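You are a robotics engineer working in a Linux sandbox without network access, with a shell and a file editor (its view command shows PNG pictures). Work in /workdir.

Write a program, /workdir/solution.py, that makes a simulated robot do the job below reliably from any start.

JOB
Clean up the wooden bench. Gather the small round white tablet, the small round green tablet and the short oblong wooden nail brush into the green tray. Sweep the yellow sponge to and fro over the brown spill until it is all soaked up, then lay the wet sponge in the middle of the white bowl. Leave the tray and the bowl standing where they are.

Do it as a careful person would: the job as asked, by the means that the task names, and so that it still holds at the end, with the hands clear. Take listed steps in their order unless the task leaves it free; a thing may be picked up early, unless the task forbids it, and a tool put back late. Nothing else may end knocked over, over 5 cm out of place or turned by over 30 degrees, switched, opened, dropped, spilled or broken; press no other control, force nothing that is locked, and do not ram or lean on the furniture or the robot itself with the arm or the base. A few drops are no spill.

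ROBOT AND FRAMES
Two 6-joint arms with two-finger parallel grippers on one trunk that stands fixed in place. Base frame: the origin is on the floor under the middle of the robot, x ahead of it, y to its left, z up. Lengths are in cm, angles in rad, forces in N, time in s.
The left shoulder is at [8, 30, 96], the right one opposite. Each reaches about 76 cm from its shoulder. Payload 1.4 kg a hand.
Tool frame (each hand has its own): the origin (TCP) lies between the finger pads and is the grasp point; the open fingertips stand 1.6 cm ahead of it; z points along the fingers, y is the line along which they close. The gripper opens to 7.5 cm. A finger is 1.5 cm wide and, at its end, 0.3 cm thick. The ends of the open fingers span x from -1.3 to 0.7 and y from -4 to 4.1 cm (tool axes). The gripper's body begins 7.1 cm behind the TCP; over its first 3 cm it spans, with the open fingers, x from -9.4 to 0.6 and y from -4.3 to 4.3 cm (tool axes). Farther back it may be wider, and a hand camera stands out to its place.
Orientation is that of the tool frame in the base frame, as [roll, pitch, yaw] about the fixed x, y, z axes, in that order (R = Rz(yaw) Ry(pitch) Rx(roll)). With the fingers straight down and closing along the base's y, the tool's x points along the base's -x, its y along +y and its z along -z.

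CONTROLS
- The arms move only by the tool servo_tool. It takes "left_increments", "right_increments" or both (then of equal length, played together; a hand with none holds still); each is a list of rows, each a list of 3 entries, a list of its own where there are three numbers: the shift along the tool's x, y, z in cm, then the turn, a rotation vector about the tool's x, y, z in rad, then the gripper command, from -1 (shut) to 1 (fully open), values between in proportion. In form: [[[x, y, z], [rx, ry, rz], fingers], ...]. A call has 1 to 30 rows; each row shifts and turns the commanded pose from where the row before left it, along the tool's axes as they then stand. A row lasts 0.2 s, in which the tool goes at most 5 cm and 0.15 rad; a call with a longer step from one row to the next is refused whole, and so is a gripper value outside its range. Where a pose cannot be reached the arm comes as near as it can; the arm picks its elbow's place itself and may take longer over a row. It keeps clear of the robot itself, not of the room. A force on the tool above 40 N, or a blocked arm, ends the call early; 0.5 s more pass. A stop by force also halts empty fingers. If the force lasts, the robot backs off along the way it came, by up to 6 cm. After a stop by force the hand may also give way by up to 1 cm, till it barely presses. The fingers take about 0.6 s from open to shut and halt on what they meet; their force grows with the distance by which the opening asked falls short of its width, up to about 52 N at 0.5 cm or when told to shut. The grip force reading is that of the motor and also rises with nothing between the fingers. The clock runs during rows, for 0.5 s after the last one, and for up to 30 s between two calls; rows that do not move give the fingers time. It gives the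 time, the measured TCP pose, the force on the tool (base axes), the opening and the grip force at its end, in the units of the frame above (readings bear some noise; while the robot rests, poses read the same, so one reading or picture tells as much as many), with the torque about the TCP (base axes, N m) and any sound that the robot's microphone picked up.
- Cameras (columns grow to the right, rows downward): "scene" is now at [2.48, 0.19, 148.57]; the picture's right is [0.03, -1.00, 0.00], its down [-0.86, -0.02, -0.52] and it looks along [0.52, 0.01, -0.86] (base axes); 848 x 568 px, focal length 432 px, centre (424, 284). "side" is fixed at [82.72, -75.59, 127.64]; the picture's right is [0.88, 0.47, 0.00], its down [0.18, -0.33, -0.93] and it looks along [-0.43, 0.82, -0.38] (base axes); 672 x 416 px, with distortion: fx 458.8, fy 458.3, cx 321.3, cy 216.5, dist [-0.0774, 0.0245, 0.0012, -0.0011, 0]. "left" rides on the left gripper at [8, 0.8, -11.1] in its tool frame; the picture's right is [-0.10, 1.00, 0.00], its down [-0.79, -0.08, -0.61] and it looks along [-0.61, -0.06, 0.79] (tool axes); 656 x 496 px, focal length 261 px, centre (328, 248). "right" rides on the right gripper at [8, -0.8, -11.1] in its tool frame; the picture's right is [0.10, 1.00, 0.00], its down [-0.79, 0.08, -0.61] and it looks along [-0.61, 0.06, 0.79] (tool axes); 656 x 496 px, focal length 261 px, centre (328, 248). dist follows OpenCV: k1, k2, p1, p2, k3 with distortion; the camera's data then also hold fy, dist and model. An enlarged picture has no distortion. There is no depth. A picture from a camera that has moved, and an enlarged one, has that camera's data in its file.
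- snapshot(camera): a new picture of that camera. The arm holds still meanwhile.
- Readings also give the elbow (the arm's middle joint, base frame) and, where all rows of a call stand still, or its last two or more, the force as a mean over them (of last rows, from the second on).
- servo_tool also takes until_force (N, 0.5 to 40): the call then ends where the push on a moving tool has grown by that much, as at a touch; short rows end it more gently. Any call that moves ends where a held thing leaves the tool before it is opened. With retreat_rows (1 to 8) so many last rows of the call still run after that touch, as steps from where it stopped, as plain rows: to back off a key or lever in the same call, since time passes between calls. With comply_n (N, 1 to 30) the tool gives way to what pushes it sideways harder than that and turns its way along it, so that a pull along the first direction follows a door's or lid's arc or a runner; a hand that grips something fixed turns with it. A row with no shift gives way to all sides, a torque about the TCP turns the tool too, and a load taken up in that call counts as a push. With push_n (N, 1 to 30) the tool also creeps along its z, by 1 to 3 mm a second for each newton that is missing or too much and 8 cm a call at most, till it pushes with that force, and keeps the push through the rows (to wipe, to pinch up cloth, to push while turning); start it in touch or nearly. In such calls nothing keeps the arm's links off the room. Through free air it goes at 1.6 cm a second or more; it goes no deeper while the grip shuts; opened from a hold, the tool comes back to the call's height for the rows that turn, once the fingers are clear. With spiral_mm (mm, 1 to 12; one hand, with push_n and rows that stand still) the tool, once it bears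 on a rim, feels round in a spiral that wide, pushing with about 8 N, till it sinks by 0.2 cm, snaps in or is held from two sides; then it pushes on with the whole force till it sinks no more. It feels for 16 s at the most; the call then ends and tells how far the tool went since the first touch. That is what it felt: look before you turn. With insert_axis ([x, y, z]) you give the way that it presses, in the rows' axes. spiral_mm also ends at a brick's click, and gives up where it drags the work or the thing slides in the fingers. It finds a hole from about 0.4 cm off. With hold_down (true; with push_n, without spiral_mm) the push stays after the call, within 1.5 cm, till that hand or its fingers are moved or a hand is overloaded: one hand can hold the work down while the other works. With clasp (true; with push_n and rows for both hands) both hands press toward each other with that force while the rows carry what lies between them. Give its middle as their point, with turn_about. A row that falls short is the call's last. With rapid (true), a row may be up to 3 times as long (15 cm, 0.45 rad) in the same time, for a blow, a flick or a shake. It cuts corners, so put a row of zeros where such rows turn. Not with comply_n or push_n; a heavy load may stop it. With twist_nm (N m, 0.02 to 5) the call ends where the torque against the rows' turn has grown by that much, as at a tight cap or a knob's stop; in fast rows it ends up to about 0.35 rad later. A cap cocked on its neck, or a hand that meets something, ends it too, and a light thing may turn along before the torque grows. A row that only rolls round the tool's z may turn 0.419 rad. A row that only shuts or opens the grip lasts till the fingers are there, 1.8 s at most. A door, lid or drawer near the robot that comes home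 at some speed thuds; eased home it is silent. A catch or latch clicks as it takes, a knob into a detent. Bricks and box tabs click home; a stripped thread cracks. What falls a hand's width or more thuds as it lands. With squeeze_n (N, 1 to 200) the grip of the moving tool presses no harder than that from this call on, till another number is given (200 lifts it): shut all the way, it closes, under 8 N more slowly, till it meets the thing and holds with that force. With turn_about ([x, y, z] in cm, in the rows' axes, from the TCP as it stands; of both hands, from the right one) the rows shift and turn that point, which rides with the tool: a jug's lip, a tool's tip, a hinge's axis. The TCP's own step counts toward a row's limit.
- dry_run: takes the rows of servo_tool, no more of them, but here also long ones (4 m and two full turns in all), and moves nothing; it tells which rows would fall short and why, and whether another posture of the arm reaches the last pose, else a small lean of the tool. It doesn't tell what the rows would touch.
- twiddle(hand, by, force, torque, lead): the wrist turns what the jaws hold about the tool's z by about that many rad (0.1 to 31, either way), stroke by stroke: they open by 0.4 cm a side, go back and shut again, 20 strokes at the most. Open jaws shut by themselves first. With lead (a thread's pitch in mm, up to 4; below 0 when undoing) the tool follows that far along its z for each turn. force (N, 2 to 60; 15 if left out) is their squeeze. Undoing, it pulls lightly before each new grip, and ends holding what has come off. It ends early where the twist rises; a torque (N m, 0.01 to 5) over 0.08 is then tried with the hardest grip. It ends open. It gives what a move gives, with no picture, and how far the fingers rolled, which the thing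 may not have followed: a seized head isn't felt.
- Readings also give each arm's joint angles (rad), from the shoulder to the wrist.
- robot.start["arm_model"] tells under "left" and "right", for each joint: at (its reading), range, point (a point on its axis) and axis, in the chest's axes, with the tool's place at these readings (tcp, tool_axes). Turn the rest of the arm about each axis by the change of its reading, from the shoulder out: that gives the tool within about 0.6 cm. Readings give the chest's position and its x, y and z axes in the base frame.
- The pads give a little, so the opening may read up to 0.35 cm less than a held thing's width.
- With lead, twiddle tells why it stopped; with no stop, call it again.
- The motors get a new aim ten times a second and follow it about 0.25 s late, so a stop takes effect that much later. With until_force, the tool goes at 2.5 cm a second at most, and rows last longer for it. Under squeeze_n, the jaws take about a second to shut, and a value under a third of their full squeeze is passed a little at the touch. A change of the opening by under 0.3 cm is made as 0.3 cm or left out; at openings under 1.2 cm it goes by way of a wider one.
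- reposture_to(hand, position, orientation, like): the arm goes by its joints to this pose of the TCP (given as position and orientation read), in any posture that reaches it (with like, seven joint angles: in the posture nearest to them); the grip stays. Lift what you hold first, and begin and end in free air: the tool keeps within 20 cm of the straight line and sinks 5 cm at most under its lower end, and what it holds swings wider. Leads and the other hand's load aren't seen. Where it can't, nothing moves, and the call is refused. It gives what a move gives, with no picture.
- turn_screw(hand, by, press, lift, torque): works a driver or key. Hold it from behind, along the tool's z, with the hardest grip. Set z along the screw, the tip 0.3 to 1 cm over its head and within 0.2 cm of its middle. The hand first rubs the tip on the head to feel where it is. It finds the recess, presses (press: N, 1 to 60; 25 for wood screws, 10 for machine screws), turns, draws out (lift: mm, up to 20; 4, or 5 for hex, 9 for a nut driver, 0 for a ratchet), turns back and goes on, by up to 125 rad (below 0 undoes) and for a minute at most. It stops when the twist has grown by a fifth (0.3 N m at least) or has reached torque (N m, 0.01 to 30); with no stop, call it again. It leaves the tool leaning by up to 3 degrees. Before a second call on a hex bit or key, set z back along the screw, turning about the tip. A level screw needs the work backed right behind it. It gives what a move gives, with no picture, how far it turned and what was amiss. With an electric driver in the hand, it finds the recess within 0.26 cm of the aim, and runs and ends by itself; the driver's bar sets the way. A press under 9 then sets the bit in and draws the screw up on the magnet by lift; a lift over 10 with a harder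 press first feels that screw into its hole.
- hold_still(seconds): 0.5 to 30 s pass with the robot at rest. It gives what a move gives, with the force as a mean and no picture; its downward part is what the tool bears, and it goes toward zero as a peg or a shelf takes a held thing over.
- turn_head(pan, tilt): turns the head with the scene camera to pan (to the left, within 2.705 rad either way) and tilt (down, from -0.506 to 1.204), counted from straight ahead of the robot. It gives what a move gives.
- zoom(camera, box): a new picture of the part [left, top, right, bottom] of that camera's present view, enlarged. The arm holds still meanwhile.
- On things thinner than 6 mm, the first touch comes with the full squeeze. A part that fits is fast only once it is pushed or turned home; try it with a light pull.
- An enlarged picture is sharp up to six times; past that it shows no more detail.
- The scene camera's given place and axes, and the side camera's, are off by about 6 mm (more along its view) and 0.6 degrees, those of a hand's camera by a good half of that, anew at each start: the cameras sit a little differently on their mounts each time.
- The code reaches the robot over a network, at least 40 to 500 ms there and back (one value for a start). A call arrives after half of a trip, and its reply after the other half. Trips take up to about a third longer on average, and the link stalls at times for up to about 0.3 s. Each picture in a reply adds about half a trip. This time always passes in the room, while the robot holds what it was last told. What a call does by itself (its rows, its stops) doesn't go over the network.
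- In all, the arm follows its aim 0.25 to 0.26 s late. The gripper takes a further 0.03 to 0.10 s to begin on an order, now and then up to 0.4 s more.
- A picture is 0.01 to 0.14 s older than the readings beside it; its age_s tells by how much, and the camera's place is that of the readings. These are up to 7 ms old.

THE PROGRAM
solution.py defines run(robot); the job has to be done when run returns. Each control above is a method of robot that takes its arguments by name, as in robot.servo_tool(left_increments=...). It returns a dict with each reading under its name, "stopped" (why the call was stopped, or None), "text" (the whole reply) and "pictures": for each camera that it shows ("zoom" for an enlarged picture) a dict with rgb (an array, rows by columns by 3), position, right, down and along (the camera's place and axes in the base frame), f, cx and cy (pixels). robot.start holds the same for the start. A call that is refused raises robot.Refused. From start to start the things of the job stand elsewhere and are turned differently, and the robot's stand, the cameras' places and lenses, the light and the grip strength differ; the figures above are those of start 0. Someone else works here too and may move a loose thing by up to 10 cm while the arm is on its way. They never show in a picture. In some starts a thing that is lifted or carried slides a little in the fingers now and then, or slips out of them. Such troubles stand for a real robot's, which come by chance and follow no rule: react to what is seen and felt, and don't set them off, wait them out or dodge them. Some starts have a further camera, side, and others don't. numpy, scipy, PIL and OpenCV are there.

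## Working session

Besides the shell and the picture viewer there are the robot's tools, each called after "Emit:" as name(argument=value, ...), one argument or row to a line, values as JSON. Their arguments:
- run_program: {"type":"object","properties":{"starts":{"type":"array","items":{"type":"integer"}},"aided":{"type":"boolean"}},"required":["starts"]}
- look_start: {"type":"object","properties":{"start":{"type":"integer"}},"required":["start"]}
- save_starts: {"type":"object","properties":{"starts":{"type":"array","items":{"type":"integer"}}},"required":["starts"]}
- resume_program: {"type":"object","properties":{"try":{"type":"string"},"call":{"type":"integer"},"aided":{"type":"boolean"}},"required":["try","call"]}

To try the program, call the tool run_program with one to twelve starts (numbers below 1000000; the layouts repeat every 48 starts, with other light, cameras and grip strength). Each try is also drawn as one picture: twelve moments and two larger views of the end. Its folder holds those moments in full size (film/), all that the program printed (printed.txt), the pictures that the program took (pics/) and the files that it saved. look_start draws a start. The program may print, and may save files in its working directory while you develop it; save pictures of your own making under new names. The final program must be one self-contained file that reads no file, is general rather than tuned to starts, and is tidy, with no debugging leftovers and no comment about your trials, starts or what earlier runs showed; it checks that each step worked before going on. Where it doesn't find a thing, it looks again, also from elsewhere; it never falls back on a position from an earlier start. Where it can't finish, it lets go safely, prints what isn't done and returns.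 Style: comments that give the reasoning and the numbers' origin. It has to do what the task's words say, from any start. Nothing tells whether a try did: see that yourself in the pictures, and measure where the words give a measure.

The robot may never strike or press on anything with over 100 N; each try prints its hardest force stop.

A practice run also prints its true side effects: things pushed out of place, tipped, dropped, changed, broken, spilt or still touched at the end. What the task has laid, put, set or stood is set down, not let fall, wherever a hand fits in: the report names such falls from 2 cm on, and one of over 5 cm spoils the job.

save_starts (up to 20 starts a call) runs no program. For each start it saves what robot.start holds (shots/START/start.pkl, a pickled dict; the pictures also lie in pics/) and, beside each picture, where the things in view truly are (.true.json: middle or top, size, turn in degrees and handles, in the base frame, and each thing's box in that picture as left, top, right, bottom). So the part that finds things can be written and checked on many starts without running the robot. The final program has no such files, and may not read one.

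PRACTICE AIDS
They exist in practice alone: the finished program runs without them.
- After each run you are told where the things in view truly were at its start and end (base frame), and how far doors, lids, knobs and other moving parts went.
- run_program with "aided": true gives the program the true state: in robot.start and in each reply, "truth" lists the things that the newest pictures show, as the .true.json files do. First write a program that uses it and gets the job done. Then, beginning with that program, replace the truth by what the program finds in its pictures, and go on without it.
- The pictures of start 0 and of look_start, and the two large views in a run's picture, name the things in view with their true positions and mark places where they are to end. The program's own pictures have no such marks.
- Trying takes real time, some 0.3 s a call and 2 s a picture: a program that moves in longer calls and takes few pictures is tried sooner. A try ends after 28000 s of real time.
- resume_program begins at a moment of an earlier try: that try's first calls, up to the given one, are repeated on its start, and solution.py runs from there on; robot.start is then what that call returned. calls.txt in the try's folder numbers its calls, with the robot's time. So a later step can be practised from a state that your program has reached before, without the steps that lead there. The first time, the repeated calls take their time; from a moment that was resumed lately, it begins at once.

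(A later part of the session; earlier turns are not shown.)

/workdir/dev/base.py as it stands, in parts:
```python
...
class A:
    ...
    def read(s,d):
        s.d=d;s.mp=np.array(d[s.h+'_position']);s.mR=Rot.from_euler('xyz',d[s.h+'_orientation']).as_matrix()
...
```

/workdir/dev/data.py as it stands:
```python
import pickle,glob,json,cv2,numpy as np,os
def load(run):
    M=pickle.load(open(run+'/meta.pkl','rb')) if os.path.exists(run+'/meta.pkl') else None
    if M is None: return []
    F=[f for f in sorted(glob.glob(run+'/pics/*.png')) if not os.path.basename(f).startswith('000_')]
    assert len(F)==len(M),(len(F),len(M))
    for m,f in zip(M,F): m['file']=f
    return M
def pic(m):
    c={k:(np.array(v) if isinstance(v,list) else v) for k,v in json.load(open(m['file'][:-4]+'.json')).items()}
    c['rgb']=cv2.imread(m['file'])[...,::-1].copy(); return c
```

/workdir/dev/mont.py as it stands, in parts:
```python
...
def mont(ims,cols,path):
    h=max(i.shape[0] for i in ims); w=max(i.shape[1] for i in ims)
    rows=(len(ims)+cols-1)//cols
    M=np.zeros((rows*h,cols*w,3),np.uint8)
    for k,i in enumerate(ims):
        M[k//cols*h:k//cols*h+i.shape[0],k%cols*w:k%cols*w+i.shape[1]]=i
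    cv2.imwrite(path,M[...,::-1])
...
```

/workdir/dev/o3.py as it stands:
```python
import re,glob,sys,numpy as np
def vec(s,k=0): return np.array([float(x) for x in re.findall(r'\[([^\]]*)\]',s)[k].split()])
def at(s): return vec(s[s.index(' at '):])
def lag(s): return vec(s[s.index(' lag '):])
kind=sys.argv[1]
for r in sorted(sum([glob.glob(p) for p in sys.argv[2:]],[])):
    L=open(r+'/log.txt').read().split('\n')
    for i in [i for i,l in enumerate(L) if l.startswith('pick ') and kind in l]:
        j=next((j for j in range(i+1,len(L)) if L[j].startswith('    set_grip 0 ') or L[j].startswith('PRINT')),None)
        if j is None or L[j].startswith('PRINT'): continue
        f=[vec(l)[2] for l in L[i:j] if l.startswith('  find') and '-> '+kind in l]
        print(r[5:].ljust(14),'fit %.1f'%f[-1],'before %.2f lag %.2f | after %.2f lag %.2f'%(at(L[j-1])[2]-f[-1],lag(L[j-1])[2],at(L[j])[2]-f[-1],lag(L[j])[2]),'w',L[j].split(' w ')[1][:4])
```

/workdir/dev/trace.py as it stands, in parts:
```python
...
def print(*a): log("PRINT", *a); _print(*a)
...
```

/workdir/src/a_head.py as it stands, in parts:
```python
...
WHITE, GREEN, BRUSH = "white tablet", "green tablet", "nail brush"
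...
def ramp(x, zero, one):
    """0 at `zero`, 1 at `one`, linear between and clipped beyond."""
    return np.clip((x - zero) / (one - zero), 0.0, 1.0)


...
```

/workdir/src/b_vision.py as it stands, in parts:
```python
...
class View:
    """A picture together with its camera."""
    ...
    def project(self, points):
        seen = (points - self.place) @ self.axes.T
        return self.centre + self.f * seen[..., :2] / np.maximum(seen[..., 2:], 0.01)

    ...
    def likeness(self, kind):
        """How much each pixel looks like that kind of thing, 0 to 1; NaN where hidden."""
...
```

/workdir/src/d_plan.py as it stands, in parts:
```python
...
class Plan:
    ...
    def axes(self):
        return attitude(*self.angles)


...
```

Emit:
run_program(
  starts=[106,59,60,62,63,64,66,67],
)

```text
start 106: the program ran to its end; ended at 193 s after 127 calls; force stops 0; side effects: none; picture: runs/012_start106/film.png
truly, at the start (base frame, cm): descaling tablet middle [42.9, -0.7, 86.6], turned -121.0 degrees; peg tray top [51.0, 36.7, 86.4], turned -109.0 degrees; toilet tablet middle [58.6, 4.9, 86.6], turned -170.0 degrees; nail brush middle [40.6, 9.1, 87.7], turned 86.0 degrees; cleaning sponge middle [57.0, -20.0, 87.7]; manicure bowl top [50.3, -34.0, 86.4], turned 15.0 degrees; manicure bowl middle [50.3, -34.0, 88.3], turned 15.0 degrees; peg tray middle [51.0, 36.7, 89.0], turned -109.0 degrees; right bench top drawer middle [58.8, -18.0, 73.6], slid to 0.0 (shut 0.0, open 34.3); right bench second drawer middle [58.7, -18.0, 59.3], slid to 0.0 (shut 0.0, open 34.3); bench cupboard right door middle [41.9, 27.1, 45.8], turned to 0.0 degrees (shut 0.0, open 100.0); wax spatula middle [75.0, 23.5, 86.1], turned -94.0 degrees
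truly, at the end (base frame, cm): descaling tablet middle [49.0, 30.1, 87.0], turned -74.0 degrees; peg tray top [51.0, 36.8, 86.4], turned -109.0 degrees; toilet tablet middle [53.2, 41.5, 87.0], turned -127.0 degrees; nail brush middle [48.7, 35.8, 88.1], turned 152.0 degrees; cleaning sponge middle [50.6, -34.0, 89.1]; manicure bowl top [50.3, -34.0, 86.4], turned 15.0 degrees; peg tray middle [51.0, 36.8, 89.0], turned -109.0 degrees; manicure bowl middle [50.3, -34.0, 88.3], turned 15.0 degrees
truly, parts that move: right bench top drawer slides from 0 (shut) to 343 (open) mm: 0 at the start, 0 to 0 on the way, 0 at the end; right bench second drawer slides from 0 (shut) to 343 (open) mm: 0 at the start, 0 to 0 on the way, 0 at the end; bench cupboard right door turns from 0 (shut) to 100 (open) degrees: 0 at the start, 0 to 0 on the way, 0 at the end; brush washer button button slides from 0 (shut) to 3 (open) mm: -0 at the start, -0 to -0 on the way, -0 at the end; hair dryer slide switch slides from 0 (shut) to 24 (open) mm: 0 at the start, 0 to 0 on the way, 0 at the end

start 59: the program ran to its end; ended at 193 s after 123 calls; force stops 0; side effects: none; picture: runs/012_start59/film.png
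truly, at the start (base frame, cm): descaling tablet middle [43.7, -4.4, 86.6], turned -99.0 degrees; peg tray top [53.6, 28.6, 86.4], turned -93.0 degrees; toilet tablet middle [60.9, 0.4, 86.6], turned 72.0 degrees; nail brush middle [45.0, 8.2, 87.7], turned 82.0 degrees; cleaning sponge middle [57.0, -20.0, 87.7]; manicure bowl middle [53.6, -33.2, 88.3], turned 96.0 degrees; peg tray middle [53.6, 28.6, 89.0], turned -93.0 degrees; right bench top drawer middle [58.8, -18.0, 73.6], slid to 0.0 (shut 0.0, open 34.3); right bench second drawer middle [58.7, -18.0, 59.3], slid to 0.0 (shut 0.0, open 34.3); curd soap bar middle [79.5, -32.0, 87.3], turned -86.0 degrees; face cloth middle [78.3, -9.2, 86.3], its own corners [[67.6, 0.5, 86.5], [68.4, -19.2, 86.3], [88.3, -18.5, 86.3], [87.5, 1.2, 86.4]], 100% lying open; bench cupboard right door middle [41.9, 27.1, 45.8], turned to 0.0 degrees (shut 0.0, open 100.0); wax spatula middle [75.0, 23.5, 86.1], turned -94.0 degrees
truly, at the end (base frame, cm): descaling tablet middle [53.4, 34.7, 87.0], turned -54.0 degrees; peg tray top [53.8, 28.6, 86.4], turned -93.0 degrees; toilet tablet middle [52.9, 22.5, 87.0], turned 107.0 degrees; nail brush middle [50.4, 27.6, 88.1], turned -153.0 degrees; cleaning sponge middle [53.5, -33.5, 88.8]; manicure bowl top [53.6, -33.2, 86.4], turned 96.0 degrees; manicure bowl middle [53.6, -33.2, 88.3], turned 96.0 degrees; peg tray middle [53.8, 28.6, 89.0], turned -93.0 degrees
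truly, parts that move: right bench top drawer slides from 0 (shut) to 343 (open) mm: 0 at the start, 0 to 0 on the way, 0 at the end; right bench second drawer slides from 0 (shut) to 343 (open) mm: 0 at the start, 0 to 0 on the way, 0 at the end; bench cupboard right door turns from 0 (shut) to 100 (open) degrees: 0 at the start, 0 to 0 on the way, 0 at the end; wax warmer dial turns from 0 (shut) to 180 (open) degrees: 0 at the start, 0 to 0 on the way, 0 at the end; hair dryer slide switch slides from 0 (shut) to 24 (open) mm: 0 at the start, 0 to 0 on the way, 0 at the end

start 60: the program ran to its end; ended at 264 s after 144 calls; force stops 0; side effects: none; picture: runs/012_start60/film.png
truly, at the start (base frame, cm): descaling tablet middle [37.1, 2.8, 86.6], turned 88.0 degrees; peg tray top [46.1, 32.6, 86.4], turned 162.0 degrees; toilet tablet middle [59.4, 13.1, 86.6], turned -120.0 degrees; nail brush middle [50.9, 5.6, 87.7], turned 71.0 degrees; cleaning sponge middle [52.0, -20.0, 87.7]; peg tray middle [46.1, 32.6, 89.0], turned 162.0 degrees; manicure bowl middle [44.1, -34.0, 88.3], turned 167.0 degrees; wax spatula middle [70.0, 23.5, 86.1], turned -94.0 degrees; rinsing beaker middle [71.0, 38.0, 91.0], turned -90.0 degrees; blush brush middle [73.9, 15.6, 87.4], turned -85.0 degrees; wax pot middle [79.2, 34.4, 89.8], turned -110.0 degrees; measuring jug middle [69.6, 52.3, 92.0], turned -80.0 degrees; right bench top drawer middle [53.8, -18.0, 73.6], slid to 0.0 (shut 0.0, open 34.3); powder brush middle [74.0, 7.4, 87.4], turned -85.0 degrees; wax warmer dial middle [88.5, 31.0, 89.4], turned to 0.0 degrees (shut 0.0, open 180.0); right bench second drawer middle [53.7, -18.0, 59.3], slid to 0.0 (shut 0.0, open 34.3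)
truly, at the end (base frame, cm): descaling tablet middle [40.9, 34.3, 87.0], turned 142.0 degrees; peg tray top [46.1, 32.6, 86.4], turned 162.0 degrees; toilet tablet middle [52.2, 30.5, 87.0], turned -107.0 degrees; nail brush middle [47.9, 35.3, 88.1], turned -89.0 degrees; cleaning sponge middle [44.1, -34.0, 88.8]; manicure bowl top [44.1, -34.0, 86.4], turned 167.0 degrees; manicure bowl middle [44.1, -34.0, 88.3], turned 167.0 degrees; peg tray middle [46.1, 32.6, 89.0], turned 162.0 degrees
truly, parts that move: right bench top drawer slides from 0 (shut) to 343 (open) mm: 0 at the start, 0 to 0 on the way, 0 at the end; wax warmer dial turns from 0 (shut) to 180 (open) degrees: 0 at the start, 0 to 0 on the way, 0 at the end; right bench second drawer slides from 0 (shut) to 343 (open) mm: 0 at the start, 0 to 0 on the way, 0 at the end; bench cupboard right door turns from 0 (shut) to 100 (open) degrees: 0 at the start, 0 to 0 on the way, 0 at the end; brush washer button button slides from 0 (shut) to 3 (open) mm: -0 at the start, -0 to -0 on the way, -0 at the end; hair dryer slide switch slides from 0 (shut) to 24 (open) mm: 0 at the start, 0 to 0 on the way, 0 at the end
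Starting over, as the left arm stopped short (stopped in row 5 (left hand): the held thing left the tool; the commanded pose is now the measured one).

start 62: the program ran to its end; ended at 215 s after 128 calls; force stops 0; side effects: none; picture: runs/012_start62/film.png
truly, at the start (base frame, cm): descaling tablet middle [41.1, -0.6, 86.6], turned -108.0 degrees; peg tray top [54.3, 30.4, 86.4], turned -81.0 degrees; toilet tablet middle [55.2, 1.3, 86.6], turned 16.0 degrees; nail brush middle [43.1, 9.5, 87.7], turned 64.0 degrees; cleaning sponge middle [57.0, -20.0, 87.7]; manicure bowl top [56.4, -35.7, 86.4], turned 38.0 degrees; manicure bowl middle [56.4, -35.7, 88.3], turned 38.0 degrees; peg tray middle [54.3, 30.4, 89.0], turned -81.0 degrees; right bench top drawer middle [58.8, -18.0, 73.6], slid to 0.0 (shut 0.0, open 34.3); right bench second drawer middle [58.7, -18.0, 59.3], slid to 0.0 (shut 0.0, open 34.3); curd soap bar middle [79.5, -32.0, 87.3], turned -86.0 degrees; face cloth middle [78.3, -9.2, 86.3], its own corners [[67.6, 0.5, 86.5], [68.4, -19.2, 86.3], [88.3, -18.5, 86.3], [87.5, 1.2, 86.4]], 100% lying open; bench cupboard right door middle [41.9, 27.1, 45.8], turned to 0.0 degrees (shut 0.0, open 100.0); wax spatula middle [75.0, 23.5, 86.1], turned -94.0 degrees
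truly, at the end (base frame, cm): descaling tablet middle [52.3, 36.4, 87.0], turned -54.0 degrees; peg tray top [54.3, 30.4, 86.4], turned -81.0 degrees; toilet tablet middle [55.1, 25.0, 87.0], turned 45.0 degrees; nail brush middle [52.8, 30.1, 88.1], turned -150.0 degrees; cleaning sponge middle [56.4, -35.7, 88.7]; manicure bowl top [56.4, -35.7, 86.4], turned 38.0 degrees; peg tray middle [54.3, 30.4, 89.0], turned -81.0 degrees; manicure bowl middle [56.4, -35.7, 88.3], turned 38.0 degrees
truly, parts that move: right bench top drawer slides from 0 (shut) to 343 (open) mm: 0 at the start, 0 to 0 on the way, 0 at the end; right bench second drawer slides from 0 (shut) to 343 (open) mm: 0 at the start, 0 to 0 on the way, 0 at the end; bench cupboard right door turns from 0 (shut) to 100 (open) degrees: 0 at the start, 0 to 0 on the way, 0 at the end; wax warmer dial turns from 0 (shut) to 180 (open) degrees: 0 at the start, 0 to 0 on the way, 0 at the end; hair dryer slide switch slides from 0 (shut) to 24 (open) mm: 0 at the start, 0 to 0 on the way, 0 at the end

start 63: the program ran to its end; ended at 306 s after 170 calls; force stops 0; side effects: nail brush tipped; picture: runs/012_start63/film.png
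truly, at the start (base frame, cm): descaling tablet middle [46.9, 12.1, 86.6], turned -14.0 degrees; peg tray top [50.2, 38.6, 86.4], turned -79.0 degrees; toilet tablet middle [63.5, -5.4, 86.6], turned 119.0 degrees; nail brush middle [43.9, 4.1, 87.7], turned 136.0 degrees; cleaning sponge middle [57.0, -20.0, 87.7]; manicure bowl middle [55.2, -35.7, 88.3], turned -117.0 degrees; peg tray middle [50.2, 38.6, 89.0], turned -79.0 degrees; right bench top drawer middle [58.8, -18.0, 73.6], slid to 0.0 (shut 0.0, open 34.3); right bench second drawer middle [58.7, -18.0, 59.3], slid to 0.0 (shut 0.0, open 34.3); curd soap bar middle [79.5, -32.0, 87.3], turned -86.0 degrees; face cloth middle [78.3, -9.2, 86.3], its own corners [[67.6, 0.5, 86.5], [68.4, -19.2, 86.3], [88.3, -18.5, 86.3], [87.5, 1.2, 86.4]], 100% lying open; bench cupboard right door middle [41.9, 27.1, 45.8], turned to 0.0 degrees (shut 0.0, open 100.0); wax spatula middle [75.0, 23.5, 86.1], turned -94.0 degrees
truly, at the end (base frame, cm): descaling tablet middle [51.0, 33.4, 87.0], turned 10.0 degrees; peg tray top [50.2, 38.8, 86.4], turned -79.0 degrees; toilet tablet middle [49.1, 45.5, 87.0], turned -171.0 degrees; nail brush middle [51.0, 40.1, 88.1], turned -163.0 degrees; cleaning sponge middle [55.1, -35.8, 88.7]; peg tray middle [50.2, 38.8, 89.0], turned -79.0 degrees; manicure bowl middle [55.2, -35.7, 88.3], turned -117.0 degrees
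truly, parts that move: right bench top drawer slides from 0 (shut) to 343 (open) mm: 0 at the start, 0 to 0 on the way, 0 at the end; right bench second drawer slides from 0 (shut) to 343 (open) mm: 0 at the start, 0 to 0 on the way, 0 at the end; bench cupboard right door turns from 0 (shut) to 100 (open) degrees: 0 at the start, 0 to 0 on the way, 0 at the end; wax warmer dial turns from 0 (shut) to 180 (open) degrees: 0 at the start, 0 to 0 on the way, 0 at the end; hair dryer slide switch slides from 0 (shut) to 24 (open) mm: 0 at the start, 0 to 0 on the way, 0 at the end
Starting over, as the left arm stopped short (stopped in row 5 (left hand): the held thing left the tool; the commanded pose is now the measured one).

start 64: the program ran to its end; ended at 215 s after 129 calls; force stops 0; side effects: none; picture: runs/012_start64/film.png
truly, at the start (base frame, cm): descaling tablet middle [49.2, 5.6, 86.6], turned 80.0 degrees; toilet tablet middle [54.9, 10.0, 86.6], turned 67.0 degrees; nail brush middle [46.5, 12.8, 87.7], turned 15.0 degrees; cleaning sponge middle [57.0, -15.0, 87.7]; manicure bowl top [48.9, -30.9, 86.4], turned -77.0 degrees; peg tray middle [56.1, 36.9, 89.0], turned -92.0 degrees; manicure bowl middle [48.9, -30.9, 88.3], turned -77.0 degrees; wax spatula middle [75.0, 28.5, 86.1], turned -94.0 degrees; right bench top drawer middle [58.8, -13.0, 73.6], slid to 0.0 (shut 0.0, open 34.3); rinsing beaker middle [76.0, 43.0, 91.0], turned -90.0 degrees; blush brush middle [78.9, 20.6, 87.4], turned -85.0 degrees; powder brush middle [79.0, 12.4, 87.4], turned -85.0 degrees; bench cupboard right door middle [41.9, 32.1, 45.8], turned to 0.0 degrees (shut 0.0, open 100.0); wax pot middle [84.2, 39.4, 89.8], turned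 -110.0 degrees; measuring jug middle [74.6, 57.3, 92.0], turned -80.0 degrees; right bench second drawer middle [58.7, -13.0, 59.3], slid to 0.0 (shut 0.0, open 34.3)
truly, at the end (base frame, cm): descaling tablet middle [54.4, 30.8, 87.0], turned 110.0 degrees; peg tray top [56.1, 36.9, 86.4], turned -92.0 degrees; toilet tablet middle [56.6, 42.9, 87.0], turned 72.0 degrees; nail brush middle [51.7, 38.7, 88.1], turned -73.0 degrees; cleaning sponge middle [49.0, -31.3, 88.8]; manicure bowl top [48.9, -30.9, 86.4], turned -77.0 degrees; manicure bowl middle [48.9, -30.9, 88.3], turned -77.0 degrees; peg tray middle [56.1, 36.9, 89.0], turned -92.0 degrees
truly, parts that move: right bench top drawer slides from 0 (shut) to 343 (open) mm: 0 at the start, 0 to 0 on the way, 0 at the end; bench cupboard right door turns from 0 (shut) to 100 (open) degrees: 0 at the start, 0 to 0 on the way, 0 at the end; right bench second drawer slides from 0 (shut) to 343 (open) mm: 0 at the start, 0 to 0 on the way, 0 at the end; wax warmer dial turns from 0 (shut) to 180 (open) degrees: 0 at the start, 0 to 0 on the way, 0 at the end

start 66: the program ran to its end; ended at 239 s after 131 calls; force stops 0; side effects: none; picture: runs/012_start66/film.png
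truly, at the start (base frame, cm): descaling tablet middle [43.5, -8.5, 86.6], turned -98.0 degrees; toilet tablet middle [64.6, -0.4, 86.6], turned -147.0 degrees; nail brush middle [42.8, 9.8, 87.7], turned -104.0 degrees; cleaning sponge middle [57.0, -20.0, 87.7]; manicure bowl top [56.0, -36.0, 86.4], turned 39.0 degrees; peg tray middle [49.3, 40.5, 89.0], turned 179.0 degrees; manicure bowl middle [56.0, -36.0, 88.3], turned 39.0 degrees; right bench top drawer middle [58.8, -18.0, 73.6], slid to 0.0 (shut 0.0, open 34.3); wax spatula middle [75.0, 23.5, 86.1], turned -94.0 degrees; right bench second drawer middle [58.7, -18.0, 59.3], slid to 0.0 (shut 0.0, open 34.3); rinsing beaker middle [76.0, 38.0, 91.0], turned -90.0 degrees; curd soap bar middle [79.5, -32.0, 87.3], turned -86.0 degrees; blush brush middle [78.9, 15.6, 87.4], turned -85.0 degrees; measuring jug middle [74.6, 52.3, 92.0], turned -80.0 degrees; bench cupboard right door middle [41.9, 27.1, 45.8], turned to 0.0 degrees (shut 0.0, open 100.0); wax pot middle [84.2, 34.4, 89.8], turned -110.0 degrees
truly, at the end (base frame, cm): descaling tablet middle [43.3, 40.0, 87.0], turned -39.0 degrees; peg tray top [49.3, 40.5, 86.4], turned 179.0 degrees; toilet tablet middle [55.5, 40.0, 87.0], turned -107.0 degrees; nail brush middle [49.7, 40.6, 88.1], turned -104.0 degrees; cleaning sponge middle [56.1, -35.9, 88.7]; manicure bowl top [56.0, -36.0, 86.4], turned 39.0 degrees; peg tray middle [49.3, 40.5, 89.0], turned 179.0 degrees; manicure bowl middle [56.0, -36.0, 88.3], turned 39.0 degrees
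truly, parts that move: right bench top drawer slides from 0 (shut) to 343 (open) mm: 0 at the start, 0 to 0 on the way, 0 at the end; right bench second drawer slides from 0 (shut) to 343 (open) mm: 0 at the start, 0 to 0 on the way, 0 at the end; bench cupboard right door turns from 0 (shut) to 100 (open) degrees: 0 at the start, 0 to 0 on the way, 0 at the end; brush washer button button slides from 0 (shut) to 3 (open) mm: -0 at the start, -0 to -0 on the way, -0 at the end
Starting over, as the nail brush is not where it was.

start 67: the program ran to its end; ended at 214 s after 128 calls; force stops 0; side effects: none; picture: runs/012_start67/film.png
truly, at the start (base frame, cm): descaling tablet middle [45.2, 11.4, 86.6], turned -145.0 degrees; peg tray top [51.7, 35.2, 86.4], turned 119.0 degrees; toilet tablet middle [53.4, 9.8, 86.6], turned -79.0 degrees; nail brush middle [49.4, 1.8, 87.7], turned -3.0 degrees; cleaning sponge middle [57.0, -20.0, 87.7]; manicure bowl top [49.1, -35.2, 86.4], turned -157.0 degrees; manicure bowl middle [49.1, -35.2, 88.3], turned -157.0 degrees; peg tray middle [51.7, 35.2, 89.0], turned 119.0 degrees; right bench top drawer middle [58.8, -18.0, 73.6], slid to 0.0 (shut 0.0, open 34.3); right bench second drawer middle [58.7, -18.0, 59.3], slid to 0.0 (shut 0.0, open 34.3); bench cupboard right door middle [41.9, 27.1, 45.8], turned to 0.0 degrees (shut 0.0, open 100.0); wax spatula middle [75.0, 23.5, 86.1], turned -94.0 degrees
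truly, at the end (base frame, cm): descaling tablet middle [47.7, 39.2, 87.0], turned -105.0 degrees; peg tray top [51.7, 35.2, 86.4], turned 119.0 degrees; toilet tablet middle [54.2, 29.2, 87.0], turned -53.0 degrees; nail brush middle [51.4, 34.1, 88.1], turned 30.0 degrees; cleaning sponge middle [49.0, -35.3, 88.8]; manicure bowl top [49.1, -35.2, 86.4], turned -157.0 degrees; peg tray middle [51.7, 35.2, 89.0], turned 119.0 degrees; manicure bowl middle [49.1, -35.2, 88.3], turned -157.0 degrees
truly, parts that move: right bench top drawer slides from 0 (shut) to 343 (open) mm: 0 at the start, 0 to 0 on the way, 0 at the end; right bench second drawer slides from 0 (shut) to 343 (open) mm: 0 at the start, 0 to 0 on the way, 0 at the end; bench cupboard right door turns from 0 (shut) to 100 (open) degrees: 0 at the start, 0 to 0 on the way, 0 at the end; wax warmer dial turns from 0 (shut) to 180 (open) degrees: 0 at the start, 0 to 0 on the way, 0 at the end
```

```bash
cd /workdir && grep -n -B14 -A50 PRINT runs/012_start63/log.txt | cut -c1-190; grep -h TEXT runs/012*/log.txt; python dev/o3.py spong 'runs/012*'; python dev/o3.py nail 'runs/012*'; ls runs/012_start63/pics | head -80
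```

```text
114-   spong[ 56.35 -19.55  86.  ] yaw 12 m 0.88
115-   spill (1600, array([ 48.6, -13.4,  86. ]), array([56.6, -3.4, 86. ]))
116-gather nail brush []
117-pick left nail [43.07  4.52 86.  ] yaw 135 m 0.76 plan[43.07  4.52 87.9 ] [315.27   2.5    0.  ] cost 0.01
118-    set_grip 6.00 -> None at [18.31 51.97 96.93] lag [ 0.31 -0.03 -0.07] ang [60. -0. -0.] w 4.27 t 142
119-    travel [43.07  4.52 95.  ] axes[-45.   2.   0.] 95.00 -> None at [42.95  4.57 95.33] lag [-0.13  0.05  0.33] ang [-44.   7.   1.] w 5.96 t 149
120-  find nail brush hand -> nail [44.4   4.08 86.15] yaw 133 m 0.83
121-  find sponge hand -> spong[ 56.52 -19.63  86.01] yaw 7 m 0.62
122-    settle [44.4   4.08 91.75] axes[-47.   2.   0.] -> None at [44.55  3.96 91.73] lag [-0.11 -0.17  0.39] ang [-46.   5.   1.] w 5.96 t 152
123-  find nail brush hand -> nail [44.42  4.16 86.13] yaw 133 m 0.79
124-    settle [44.42  4.16 91.73] axes[-47.   2.   0.] -> None at [44.36  4.07 91.56] lag [-0.12 -0.18 -0.16] ang [-46.   5.   0.] w 5.96 t 154
125-    settle [44.42  4.16 88.03] axes[-47.   2.   0.] -> None at [44.4   4.2  87.69] lag [-0.02 -0.1   0.07] ang [-47.   2.  -0.] w 5.96 t 157
126-    set_grip 0 -> None at [44.41  4.15 87.99] lag [-0.01 -0.15 -0.04] ang [-47.   3.  -0.] w 3.56 t 162
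127-carry plan[50.31 39.82 88.52] [15.    5.   -0.09] cost 0.12
128:PRINT Starting over, as the left arm stopped short (stopped in row 5 (left hand): the held thing left the tool; the commanded pose is now the measured one).
129-let_go
130-    set_grip 7.50 -> None at [44.42  4.18 96.77] lag [-0.02 -0.03  0.02] ang [-47.  11.   2.] w 7.50 t 167
131-    rise 95.00 -> None at [44.42  4.18 96.77] lag [-0.02 -0.03  0.02] ang [-47.  11.   2.] w 7.50 t 167
132-    rise 95.00 -> None at [ 18.28 -52.13  96.82] lag [ 0.28 -0.13 -0.18] ang [-60.  -0.   0.] w 4.31 t 167
133-    rise 95.00 -> None at [44.42  4.18 96.77] lag [-0.02 -0.03  0.02] ang [-47.  11.   2.] w 7.50 t 167
134-    travel [18. 52. 97.] axes[60. -0.  0.] 95.00 -> None at [18.08 52.06 96.89] lag [ 0.08  0.06 -0.11] ang [60. -1. -0.] w 7.50 t 172
135-  find nail brush head -> None
136-  find nail brush head -> None
137-  find nail brush head -> None
138-  find nail brush head -> None
139-survey -> None 
140-   tray[49.36 40.07 86.  ] yaw 101 m 0.86
141-   bowl[ 54.58 -35.27  86.  ] yaw 0 m 0.66
142-   white[50.54 34.6  86.4 ] yaw -0 m 0.92
143-   green[48.57 46.94 86.4 ] yaw 0 m 0.90
144-   spong[ 56.35 -19.55  86.  ] yaw 12 m 0.88
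145-   nail [40.75 -1.72 86.  ] yaw 146 m 0.53
146-   spill (1600, array([ 48.6, -13.4,  86. ]), array([56.6, -3.4, 86. ]))
147-gather nail brush []
148-pick left nail [40.75 -1.72 86.  ] yaw 146 m 0.53 plan[40.75 -1.72 87.9 ] [325.74   7.5    0.  ] cost 0.27
149-    set_grip 6.00 -> None at [18.08 52.06 96.88] lag [ 0.08  0.06 -0.12] ang [60. -1. -0.] w 7.50 t 173
150-    travel [40.75 -1.72 95.  ] axes[-34.   7.  -0.] 95.00 -> None at [40.57 -1.72 95.3 ] lag [-0.18 -0.    0.3 ] ang [-34.  11.  -1.] w 6.01 t 187
151-  find nail brush hand -> nail [43.06 -1.85 84.97] yaw 146 m 0.68
152-  find sponge hand -> spong[ 56.51 -19.77  86.14] yaw 9 m 0.88
153-    settle [43.06 -1.85 90.57] axes[-34.   7.   0.] -> None at [43.08 -1.88 90.47] lag [-0.17 -0.06  0.43] ang [-34.   9.  -0.] w 6.01 t 190
154-  find nail brush hand -> nail [43.01 -1.65 85.29] yaw 144 m 0.59
155-    settle [43.01 -1.65 90.89] axes[-36.   7.   0.] -> None at [42.98 -1.61 90.6 ] lag [-0.12  0.01 -0.29] ang [-36.   9.  -0.] w 6.01 t 192
156-    settle [43.01 -1.65 87.19] axes[-36.   7.   0.] -> None at [42.97 -1.74 87.57] lag [-0.1  -0.08  0.38] ang [-36.   8.  -0.] w 6.01 t 194
157-    set_grip 0 -> None at [42.91 -1.66 87.26] lag [-0.16 -0.    0.07] ang [-36.   7.   0.] w 3.54 t 198
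158-carry plan[50.94 40.11 88.47] [15.   10.   -0.03] cost 0.12
159-    rise 96.40 -> None at [42.99 -1.59 96.62] lag [-0.08  0.07 -0.9 ] ang [-36.  16.  -1.] w 3.54 t 202
160-    travel [50.94 40.11 96.9 ] axes[15. 10. -0.] 94.50 -> None at [50.99 40.11 96.82] lag [ 0.05 -0.   -0.08] ang [15. 11.  0.] w 3.54 t 205
161-  find tray head -> tray[49.33 40.14 86.  ] yaw 101 m 0.62
162-set_down [50.94 40.11 88.47] axes[15. 10. -0.]
163-    settle [50.94 40.11 96.82] axes[15. 10. -0.] -> None at [50.9  40.02 96.48] lag [-0.02 -0.1  -0.34] ang [15. 10.  0.] w 3.54 t 207
164-    settle [50.94 40.11 90.67] axes[15. 10. -0.] -> None at [50.9  40.14 90.32] lag [-0.06 -0.02 -0.35] ang [15.  9.  0.] w 3.54 t 209
165-    touch_down 89.17 axes[15. 10. -0.] -> True at [51.01 40.15 87.79] lag [ 0.05 -0.01  0.12] ang [15. 10.  0.] w 3.54 t 215
166-    set_grip 4.90 -> None at [51.01 40.14 87.8 ] lag [ 0.05 -0.02  0.13] ang [15. 10.  0.] w 4.95 t 217
167-    rise 95.00 -> None at [50.9  40.19 95.98] lag [-0.05  0.03  0.18] ang [15. 10.  0.] w 4.95 t 219
168-    rise 95.00 -> None at [50.9  40.19 95.98] lag [-0.05  0.03  0.18] ang [15. 10.  0.] w 4.95 t 219
169-    travel [18. 52. 97.] axes[60. -0.  0.] 95.00 -> None at [18.12 52.08 96.88] lag [ 0.12  0.08 -0.12] ang [60. -0.  0.] w 4.95 t 222
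170-survey -> None 
171-   tray[49.37 40.08 86.  ] yaw 101 m 0.86
172-   bowl[ 54.6  -35.28  86.  ] yaw 0 m 0.66
173-   white[50.57 34.63 86.4 ] yaw -0 m 0.92
174-   green[48.58 46.93 86.4 ] yaw 0 m 0.90
175-   nail [49.47 40.6  86.4 ] yaw 19 m 0.63
176-   spong[ 56.35 -19.53  86.  ] yaw 12 m 0.88
177-   spill (1600, array([ 48.6, -13.4,  86. ]), array([56.6, -3.4, 86. ]))
178-wipe_and_stow
012_start106   fit 87.7 before 1.79 lag -0.55 | after 1.43 lag -0.37 w 3.74
012_start59    fit 86.6 before 1.54 lag -0.26 | after 1.58 lag -0.22 w 4.00
012_start60    fit 86.7 before 1.51 lag -0.28 | after 1.57 lag -0.22 w 3.78
012_start62    fit 86.3 before 1.90 lag 0.11 | after 1.55 lag -0.25 w 3.97
012_start63    fit 86.9 before 1.98 lag -0.70 | after 1.98 lag 0.18 w 3.37
012_start64    fit 86.8 before 1.65 lag 0.50 | after 1.97 lag 0.17 w 3.53
012_start66    fit 87.3 before 1.87 lag -0.07 | after 1.70 lag -0.09 w 3.71
012_start67    fit 85.9 before 1.75 lag 0.73 | after 2.16 lag 0.35 w 3.45
012_start106   fit 86.5 before 2.11 lag 0.21 | after 1.90 lag -0.00 w 3.60
012_start59    fit 85.9 before 1.89 lag 0.48 | after 1.93 lag 0.03 w 3.54
012_start60    fit 86.4 before 2.21 lag -0.39 | after 1.76 lag -0.14 w 3.60
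012_start60    fit 86.4 before 1.95 lag -0.57 | after 1.75 lag -0.14 w 3.55
012_start62    fit 86.0 before 1.71 lag 0.46 | after 1.91 lag 0.01 w 3.55
012_start63    fit 86.1 before 1.56 lag 0.07 | after 1.86 lag -0.04 w 3.56
012_start63    fit 85.3 before 2.28 lag 0.38 | after 1.97 lag 0.07 w 3.54
012_start64    fit 86.0 before 1.98 lag -0.45 | after 1.55 lag -0.35 w 3.58
012_start66    fit 86.2 before 2.29 lag 0.39 | after 1.88 lag -0.02 w 3.55
012_start67    fit 86.9 before 2.27 lag -0.11 | after 1.45 lag -0.46 w 3.56
000_left.json
000_left.png
000_right.json
000_right.png
000_scene.json
000_scene.png
000_side.json
000_side.png
007_scene.json
007_scene.png
010_left.json
010_left.png
013_left.json
013_left.png
019_left.json
019_left.png
024_scene.json
024_scene.png
038_scene.json
038_scene.png
041_right.json
041_right.png
044_right.json
044_right.png
050_right.json
050_right.png
057_scene.json
057_scene.png
071_scene.json
071_scene.png
074_left.json
074_left.png
077_left.json
077_left.png
083_left.json
083_left.png
088_scene.json
088_scene.png
101_scene.json
101_scene.png
103_left.json
103_left.png
107_left.json
107_left.png
120_scene.json
120_scene.png
121_zoom.json
121_zoom.png
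122_zoom.json
122_zoom.png
123_zoom.json
123_zoom.png
125_scene.json
125_scene.png
128_left.json
128_left.png
132_left.json
132_left.png
141_scene.json
141_scene.png
154_scene.json
154_scene.png
155_zoom.json
155_zoom.png
157_right.json
157_right.png
160_right.json
160_right.png
183_zoom.json
183_zoom.png
184_right.json
184_right.png
199_scene.json
199_scene.png
200_zoom.json
200_zoom.png
```

View /workdir/runs/012_start63/film.png

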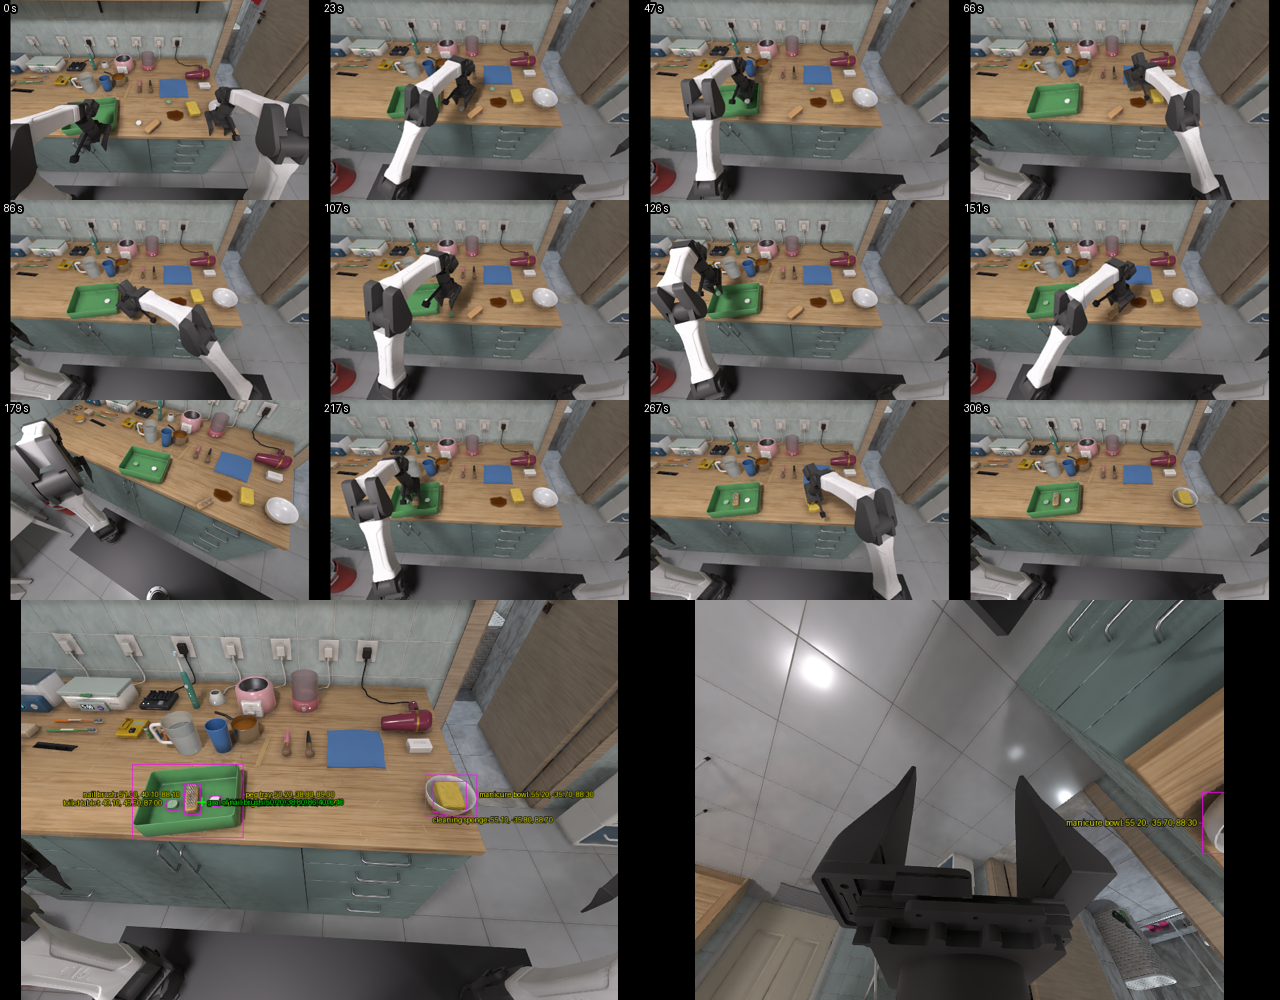

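```bash
cd /workdir && cat dev/mont.py; python - <<'E'
from PIL import Image
d='runs/012_start63/pics/'
ims=[Image.open(d+n).convert('RGB') for n in ('107_left.png','132_left.png','121_zoom.png','128_left.png')]
W=Image.new('RGB',(1400,1040))
for i,im in enumerate(ims):
    im.thumbnail((700,520)); W.paste(im,((i%2)*700,(i//2)*520))
W.save('dev/a.png')
E
```

```text
import pickle,sys,cv2,numpy as np,json,os
def mont(ims,cols,path):
    h=max(i.shape[0] for i in ims); w=max(i.shape[1] for i in ims)
    rows=(len(ims)+cols-1)//cols
    M=np.zeros((rows*h,cols*w,3),np.uint8)
    for k,i in enumerate(ims):
        M[k//cols*h:k//cols*h+i.shape[0],k%cols*w:k%cols*w+i.shape[1]]=i
    cv2.imwrite(path,M[...,::-1])
if __name__=='__main__':
    S=[int(a) for a in sys.argv[2:]]
    ims=[]
    for s in S:
        d=pickle.load(open(f'shots/{s}/start.pkl','rb'))
        im=d['pictures']['scene']['rgb'][:380].copy()
        cv2.putText(im,str(s),(5,25),0,1,(255,255,0),2)
        ims.append(im)
    mont(ims,2,sys.argv[1])
```

View /workdir/dev/a.png

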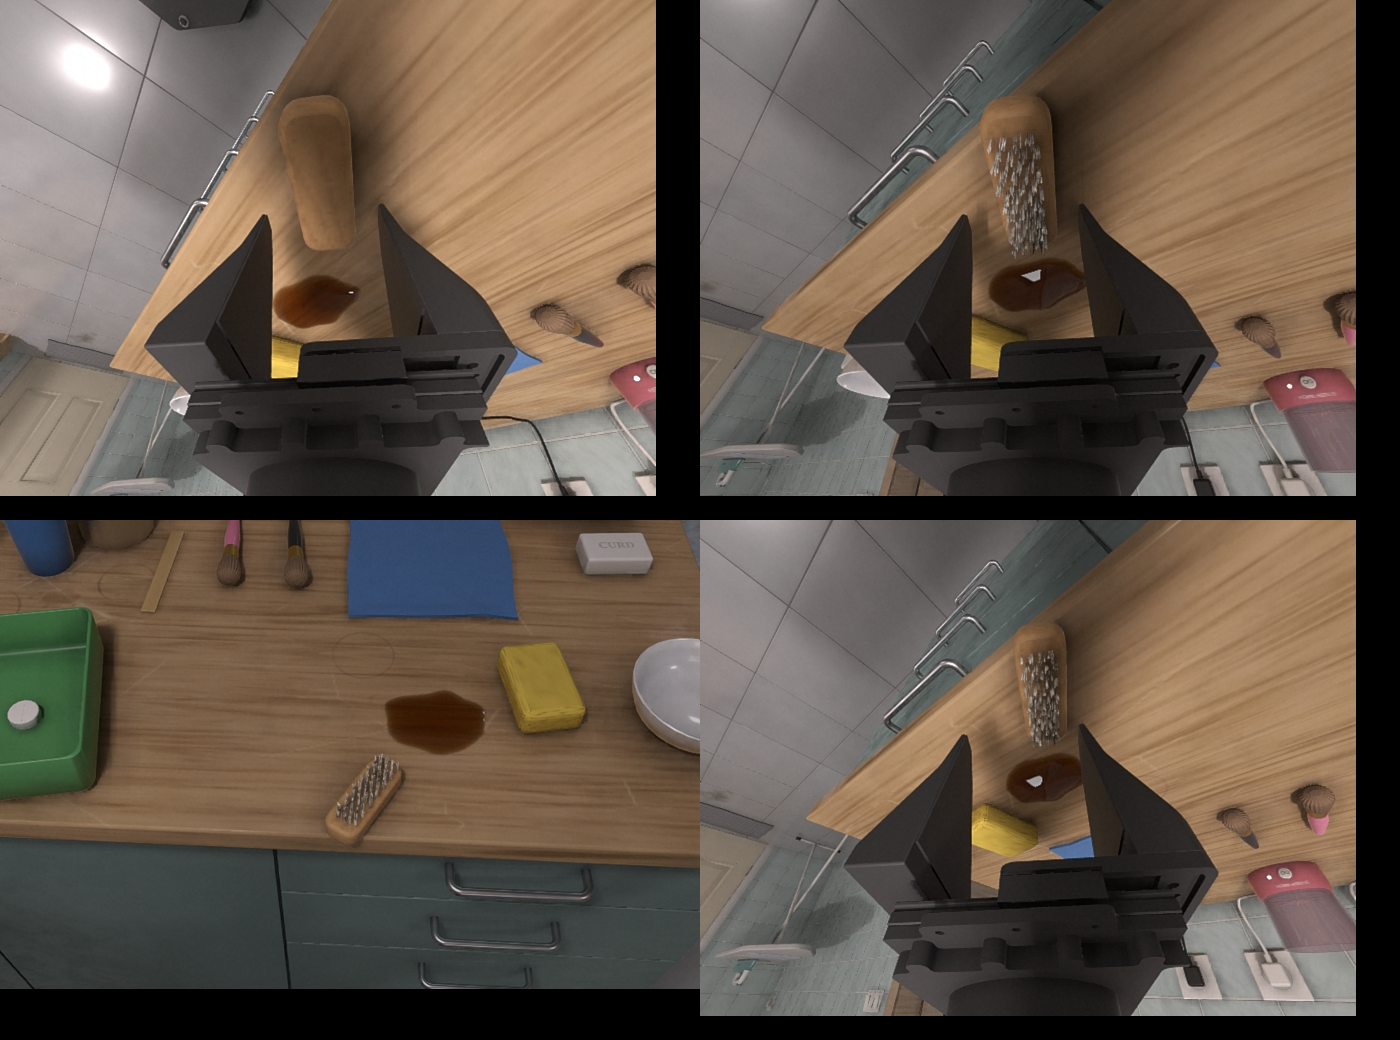

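```bash
cd /workdir && cat dev/v1.py | head -40; cat > dev/b1.py <<'E'
import sys,json,cv2,numpy as np
sys.path.insert(0,'dev')
from mont import mont
exec(open('src/a_head.py').read()+open('src/b_vision.py').read())
def load(path):
    j=json.load(open(path+'.json')); rgb=cv2.imread(path+'.png')[...,::-1].copy()
    j['rgb']=rgb
    return j
if __name__=='__main__':
    d='runs/012_start63/pics/'
    print(json.load(open(d+'121_zoom.json')))
E
python dev/b1.py
```

```text
import sys,time,pickle; sys.path.insert(0,'dev')
exec(open('src/a_head.py').read()); exec(open('src/b_vision.py').read())
from data import *; from mont import mont
np.set_printoptions(precision=2,suppress=True,linewidth=200)
RUNS=['runs/004_start3']+[f'runs/005_start{s}' for s in (2,7,9,15,17,18)]
def draw(im,v,t,col=(255,0,255),s=1):
    p,n=v.outline(t.hull()); u=(v.project(p)+.5)*s-.5
    cv2.polylines(im,[np.int32(u*16)],True,col,1,cv2.LINE_AA,4)
if __name__=='__main__':
    FOUND=0.0
    ims=[]
    for r in RUNS:
        M=load(r)
        for m in M:
            if m['tag'] not in sys.argv[1:]: continue
            p=pic(m); t0=time.time(); v=View(p); out=[]; im=p['rgb'].copy()
            for k in SHAPES:
                t=v.find(k)
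                if t is None: out.append(k[:5]+' none'); continue
                draw(im,v,t)
                if k in m['truth']:
                    e=t.foot-m['truth'][k][0]; dy=(t.yaw-m['truth'][k][1]+90)%180-90
                    out.append('%s %.2f %5.1f %5.1f %s'%(k[:5],t.match,e[0],e[1],'' if t.shape.round else '%3.0f'%dy))
            print(r[-7:],m['tag'],' | '.join(out),'%.1fs'%(time.time()-t0)); ims.append(im[170:400,150:720])
    mont(ims,3,'dev/a.png')
{'position': [3.31, 0.39, 149.55], 'right': [0.0503, -0.9987, 0.0], 'down': [-0.7818, -0.0394, -0.6223], 'along': [0.6215, 0.0313, -0.7828], 'f': 918.8, 'cx': 396.9, 'cy': 227.3, 'age_s': 0.03}
```

```bash
cd /workdir && cat > dev/b2.py <<'E'
import sys; sys.path.insert(0,'dev')
from b1 import *
d='runs/012_start63/pics/'
ims=[]
for n,c,r in (('101_scene',(43.5,4.3,88),9),('120_scene',(41.5,-1.7,88),9),('121_zoom',(41.5,-1.7,88),9),('199_scene',(50,40.5,88),9),('107_left',(44.4,4.1,88),7),('132_left',(43,-1.7,88),7)):
    p=load(d+n); v=View(p); u=v.project(np.array(c,float)); R=int(r*v.f/((np.array(c)-v.place)@v.axes[2]))
    def crop(a):
        M=np.array([[115/R,0,115-u[0]*115/R],[0,115/R,115-u[1]*115/R]]); return cv2.warpAffine(a,M,(230,230),flags=cv2.INTER_NEAREST)
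    g=lambda a,lo,hi: np.dstack([np.uint8(255*ramp(np.nan_to_num(a),lo,hi))]*3)
    ims+= [crop(p['rgb']),crop(g(v.red,-.25,.15)),crop(g(v.yellow,-.35,.15)),crop(g(v.light,-1,.5)),crop(g(v.likeness(BRUSH),0,1))]
mont(ims,5,'dev/a.png')
E
python dev/b2.py
```

```text
(no output)
```

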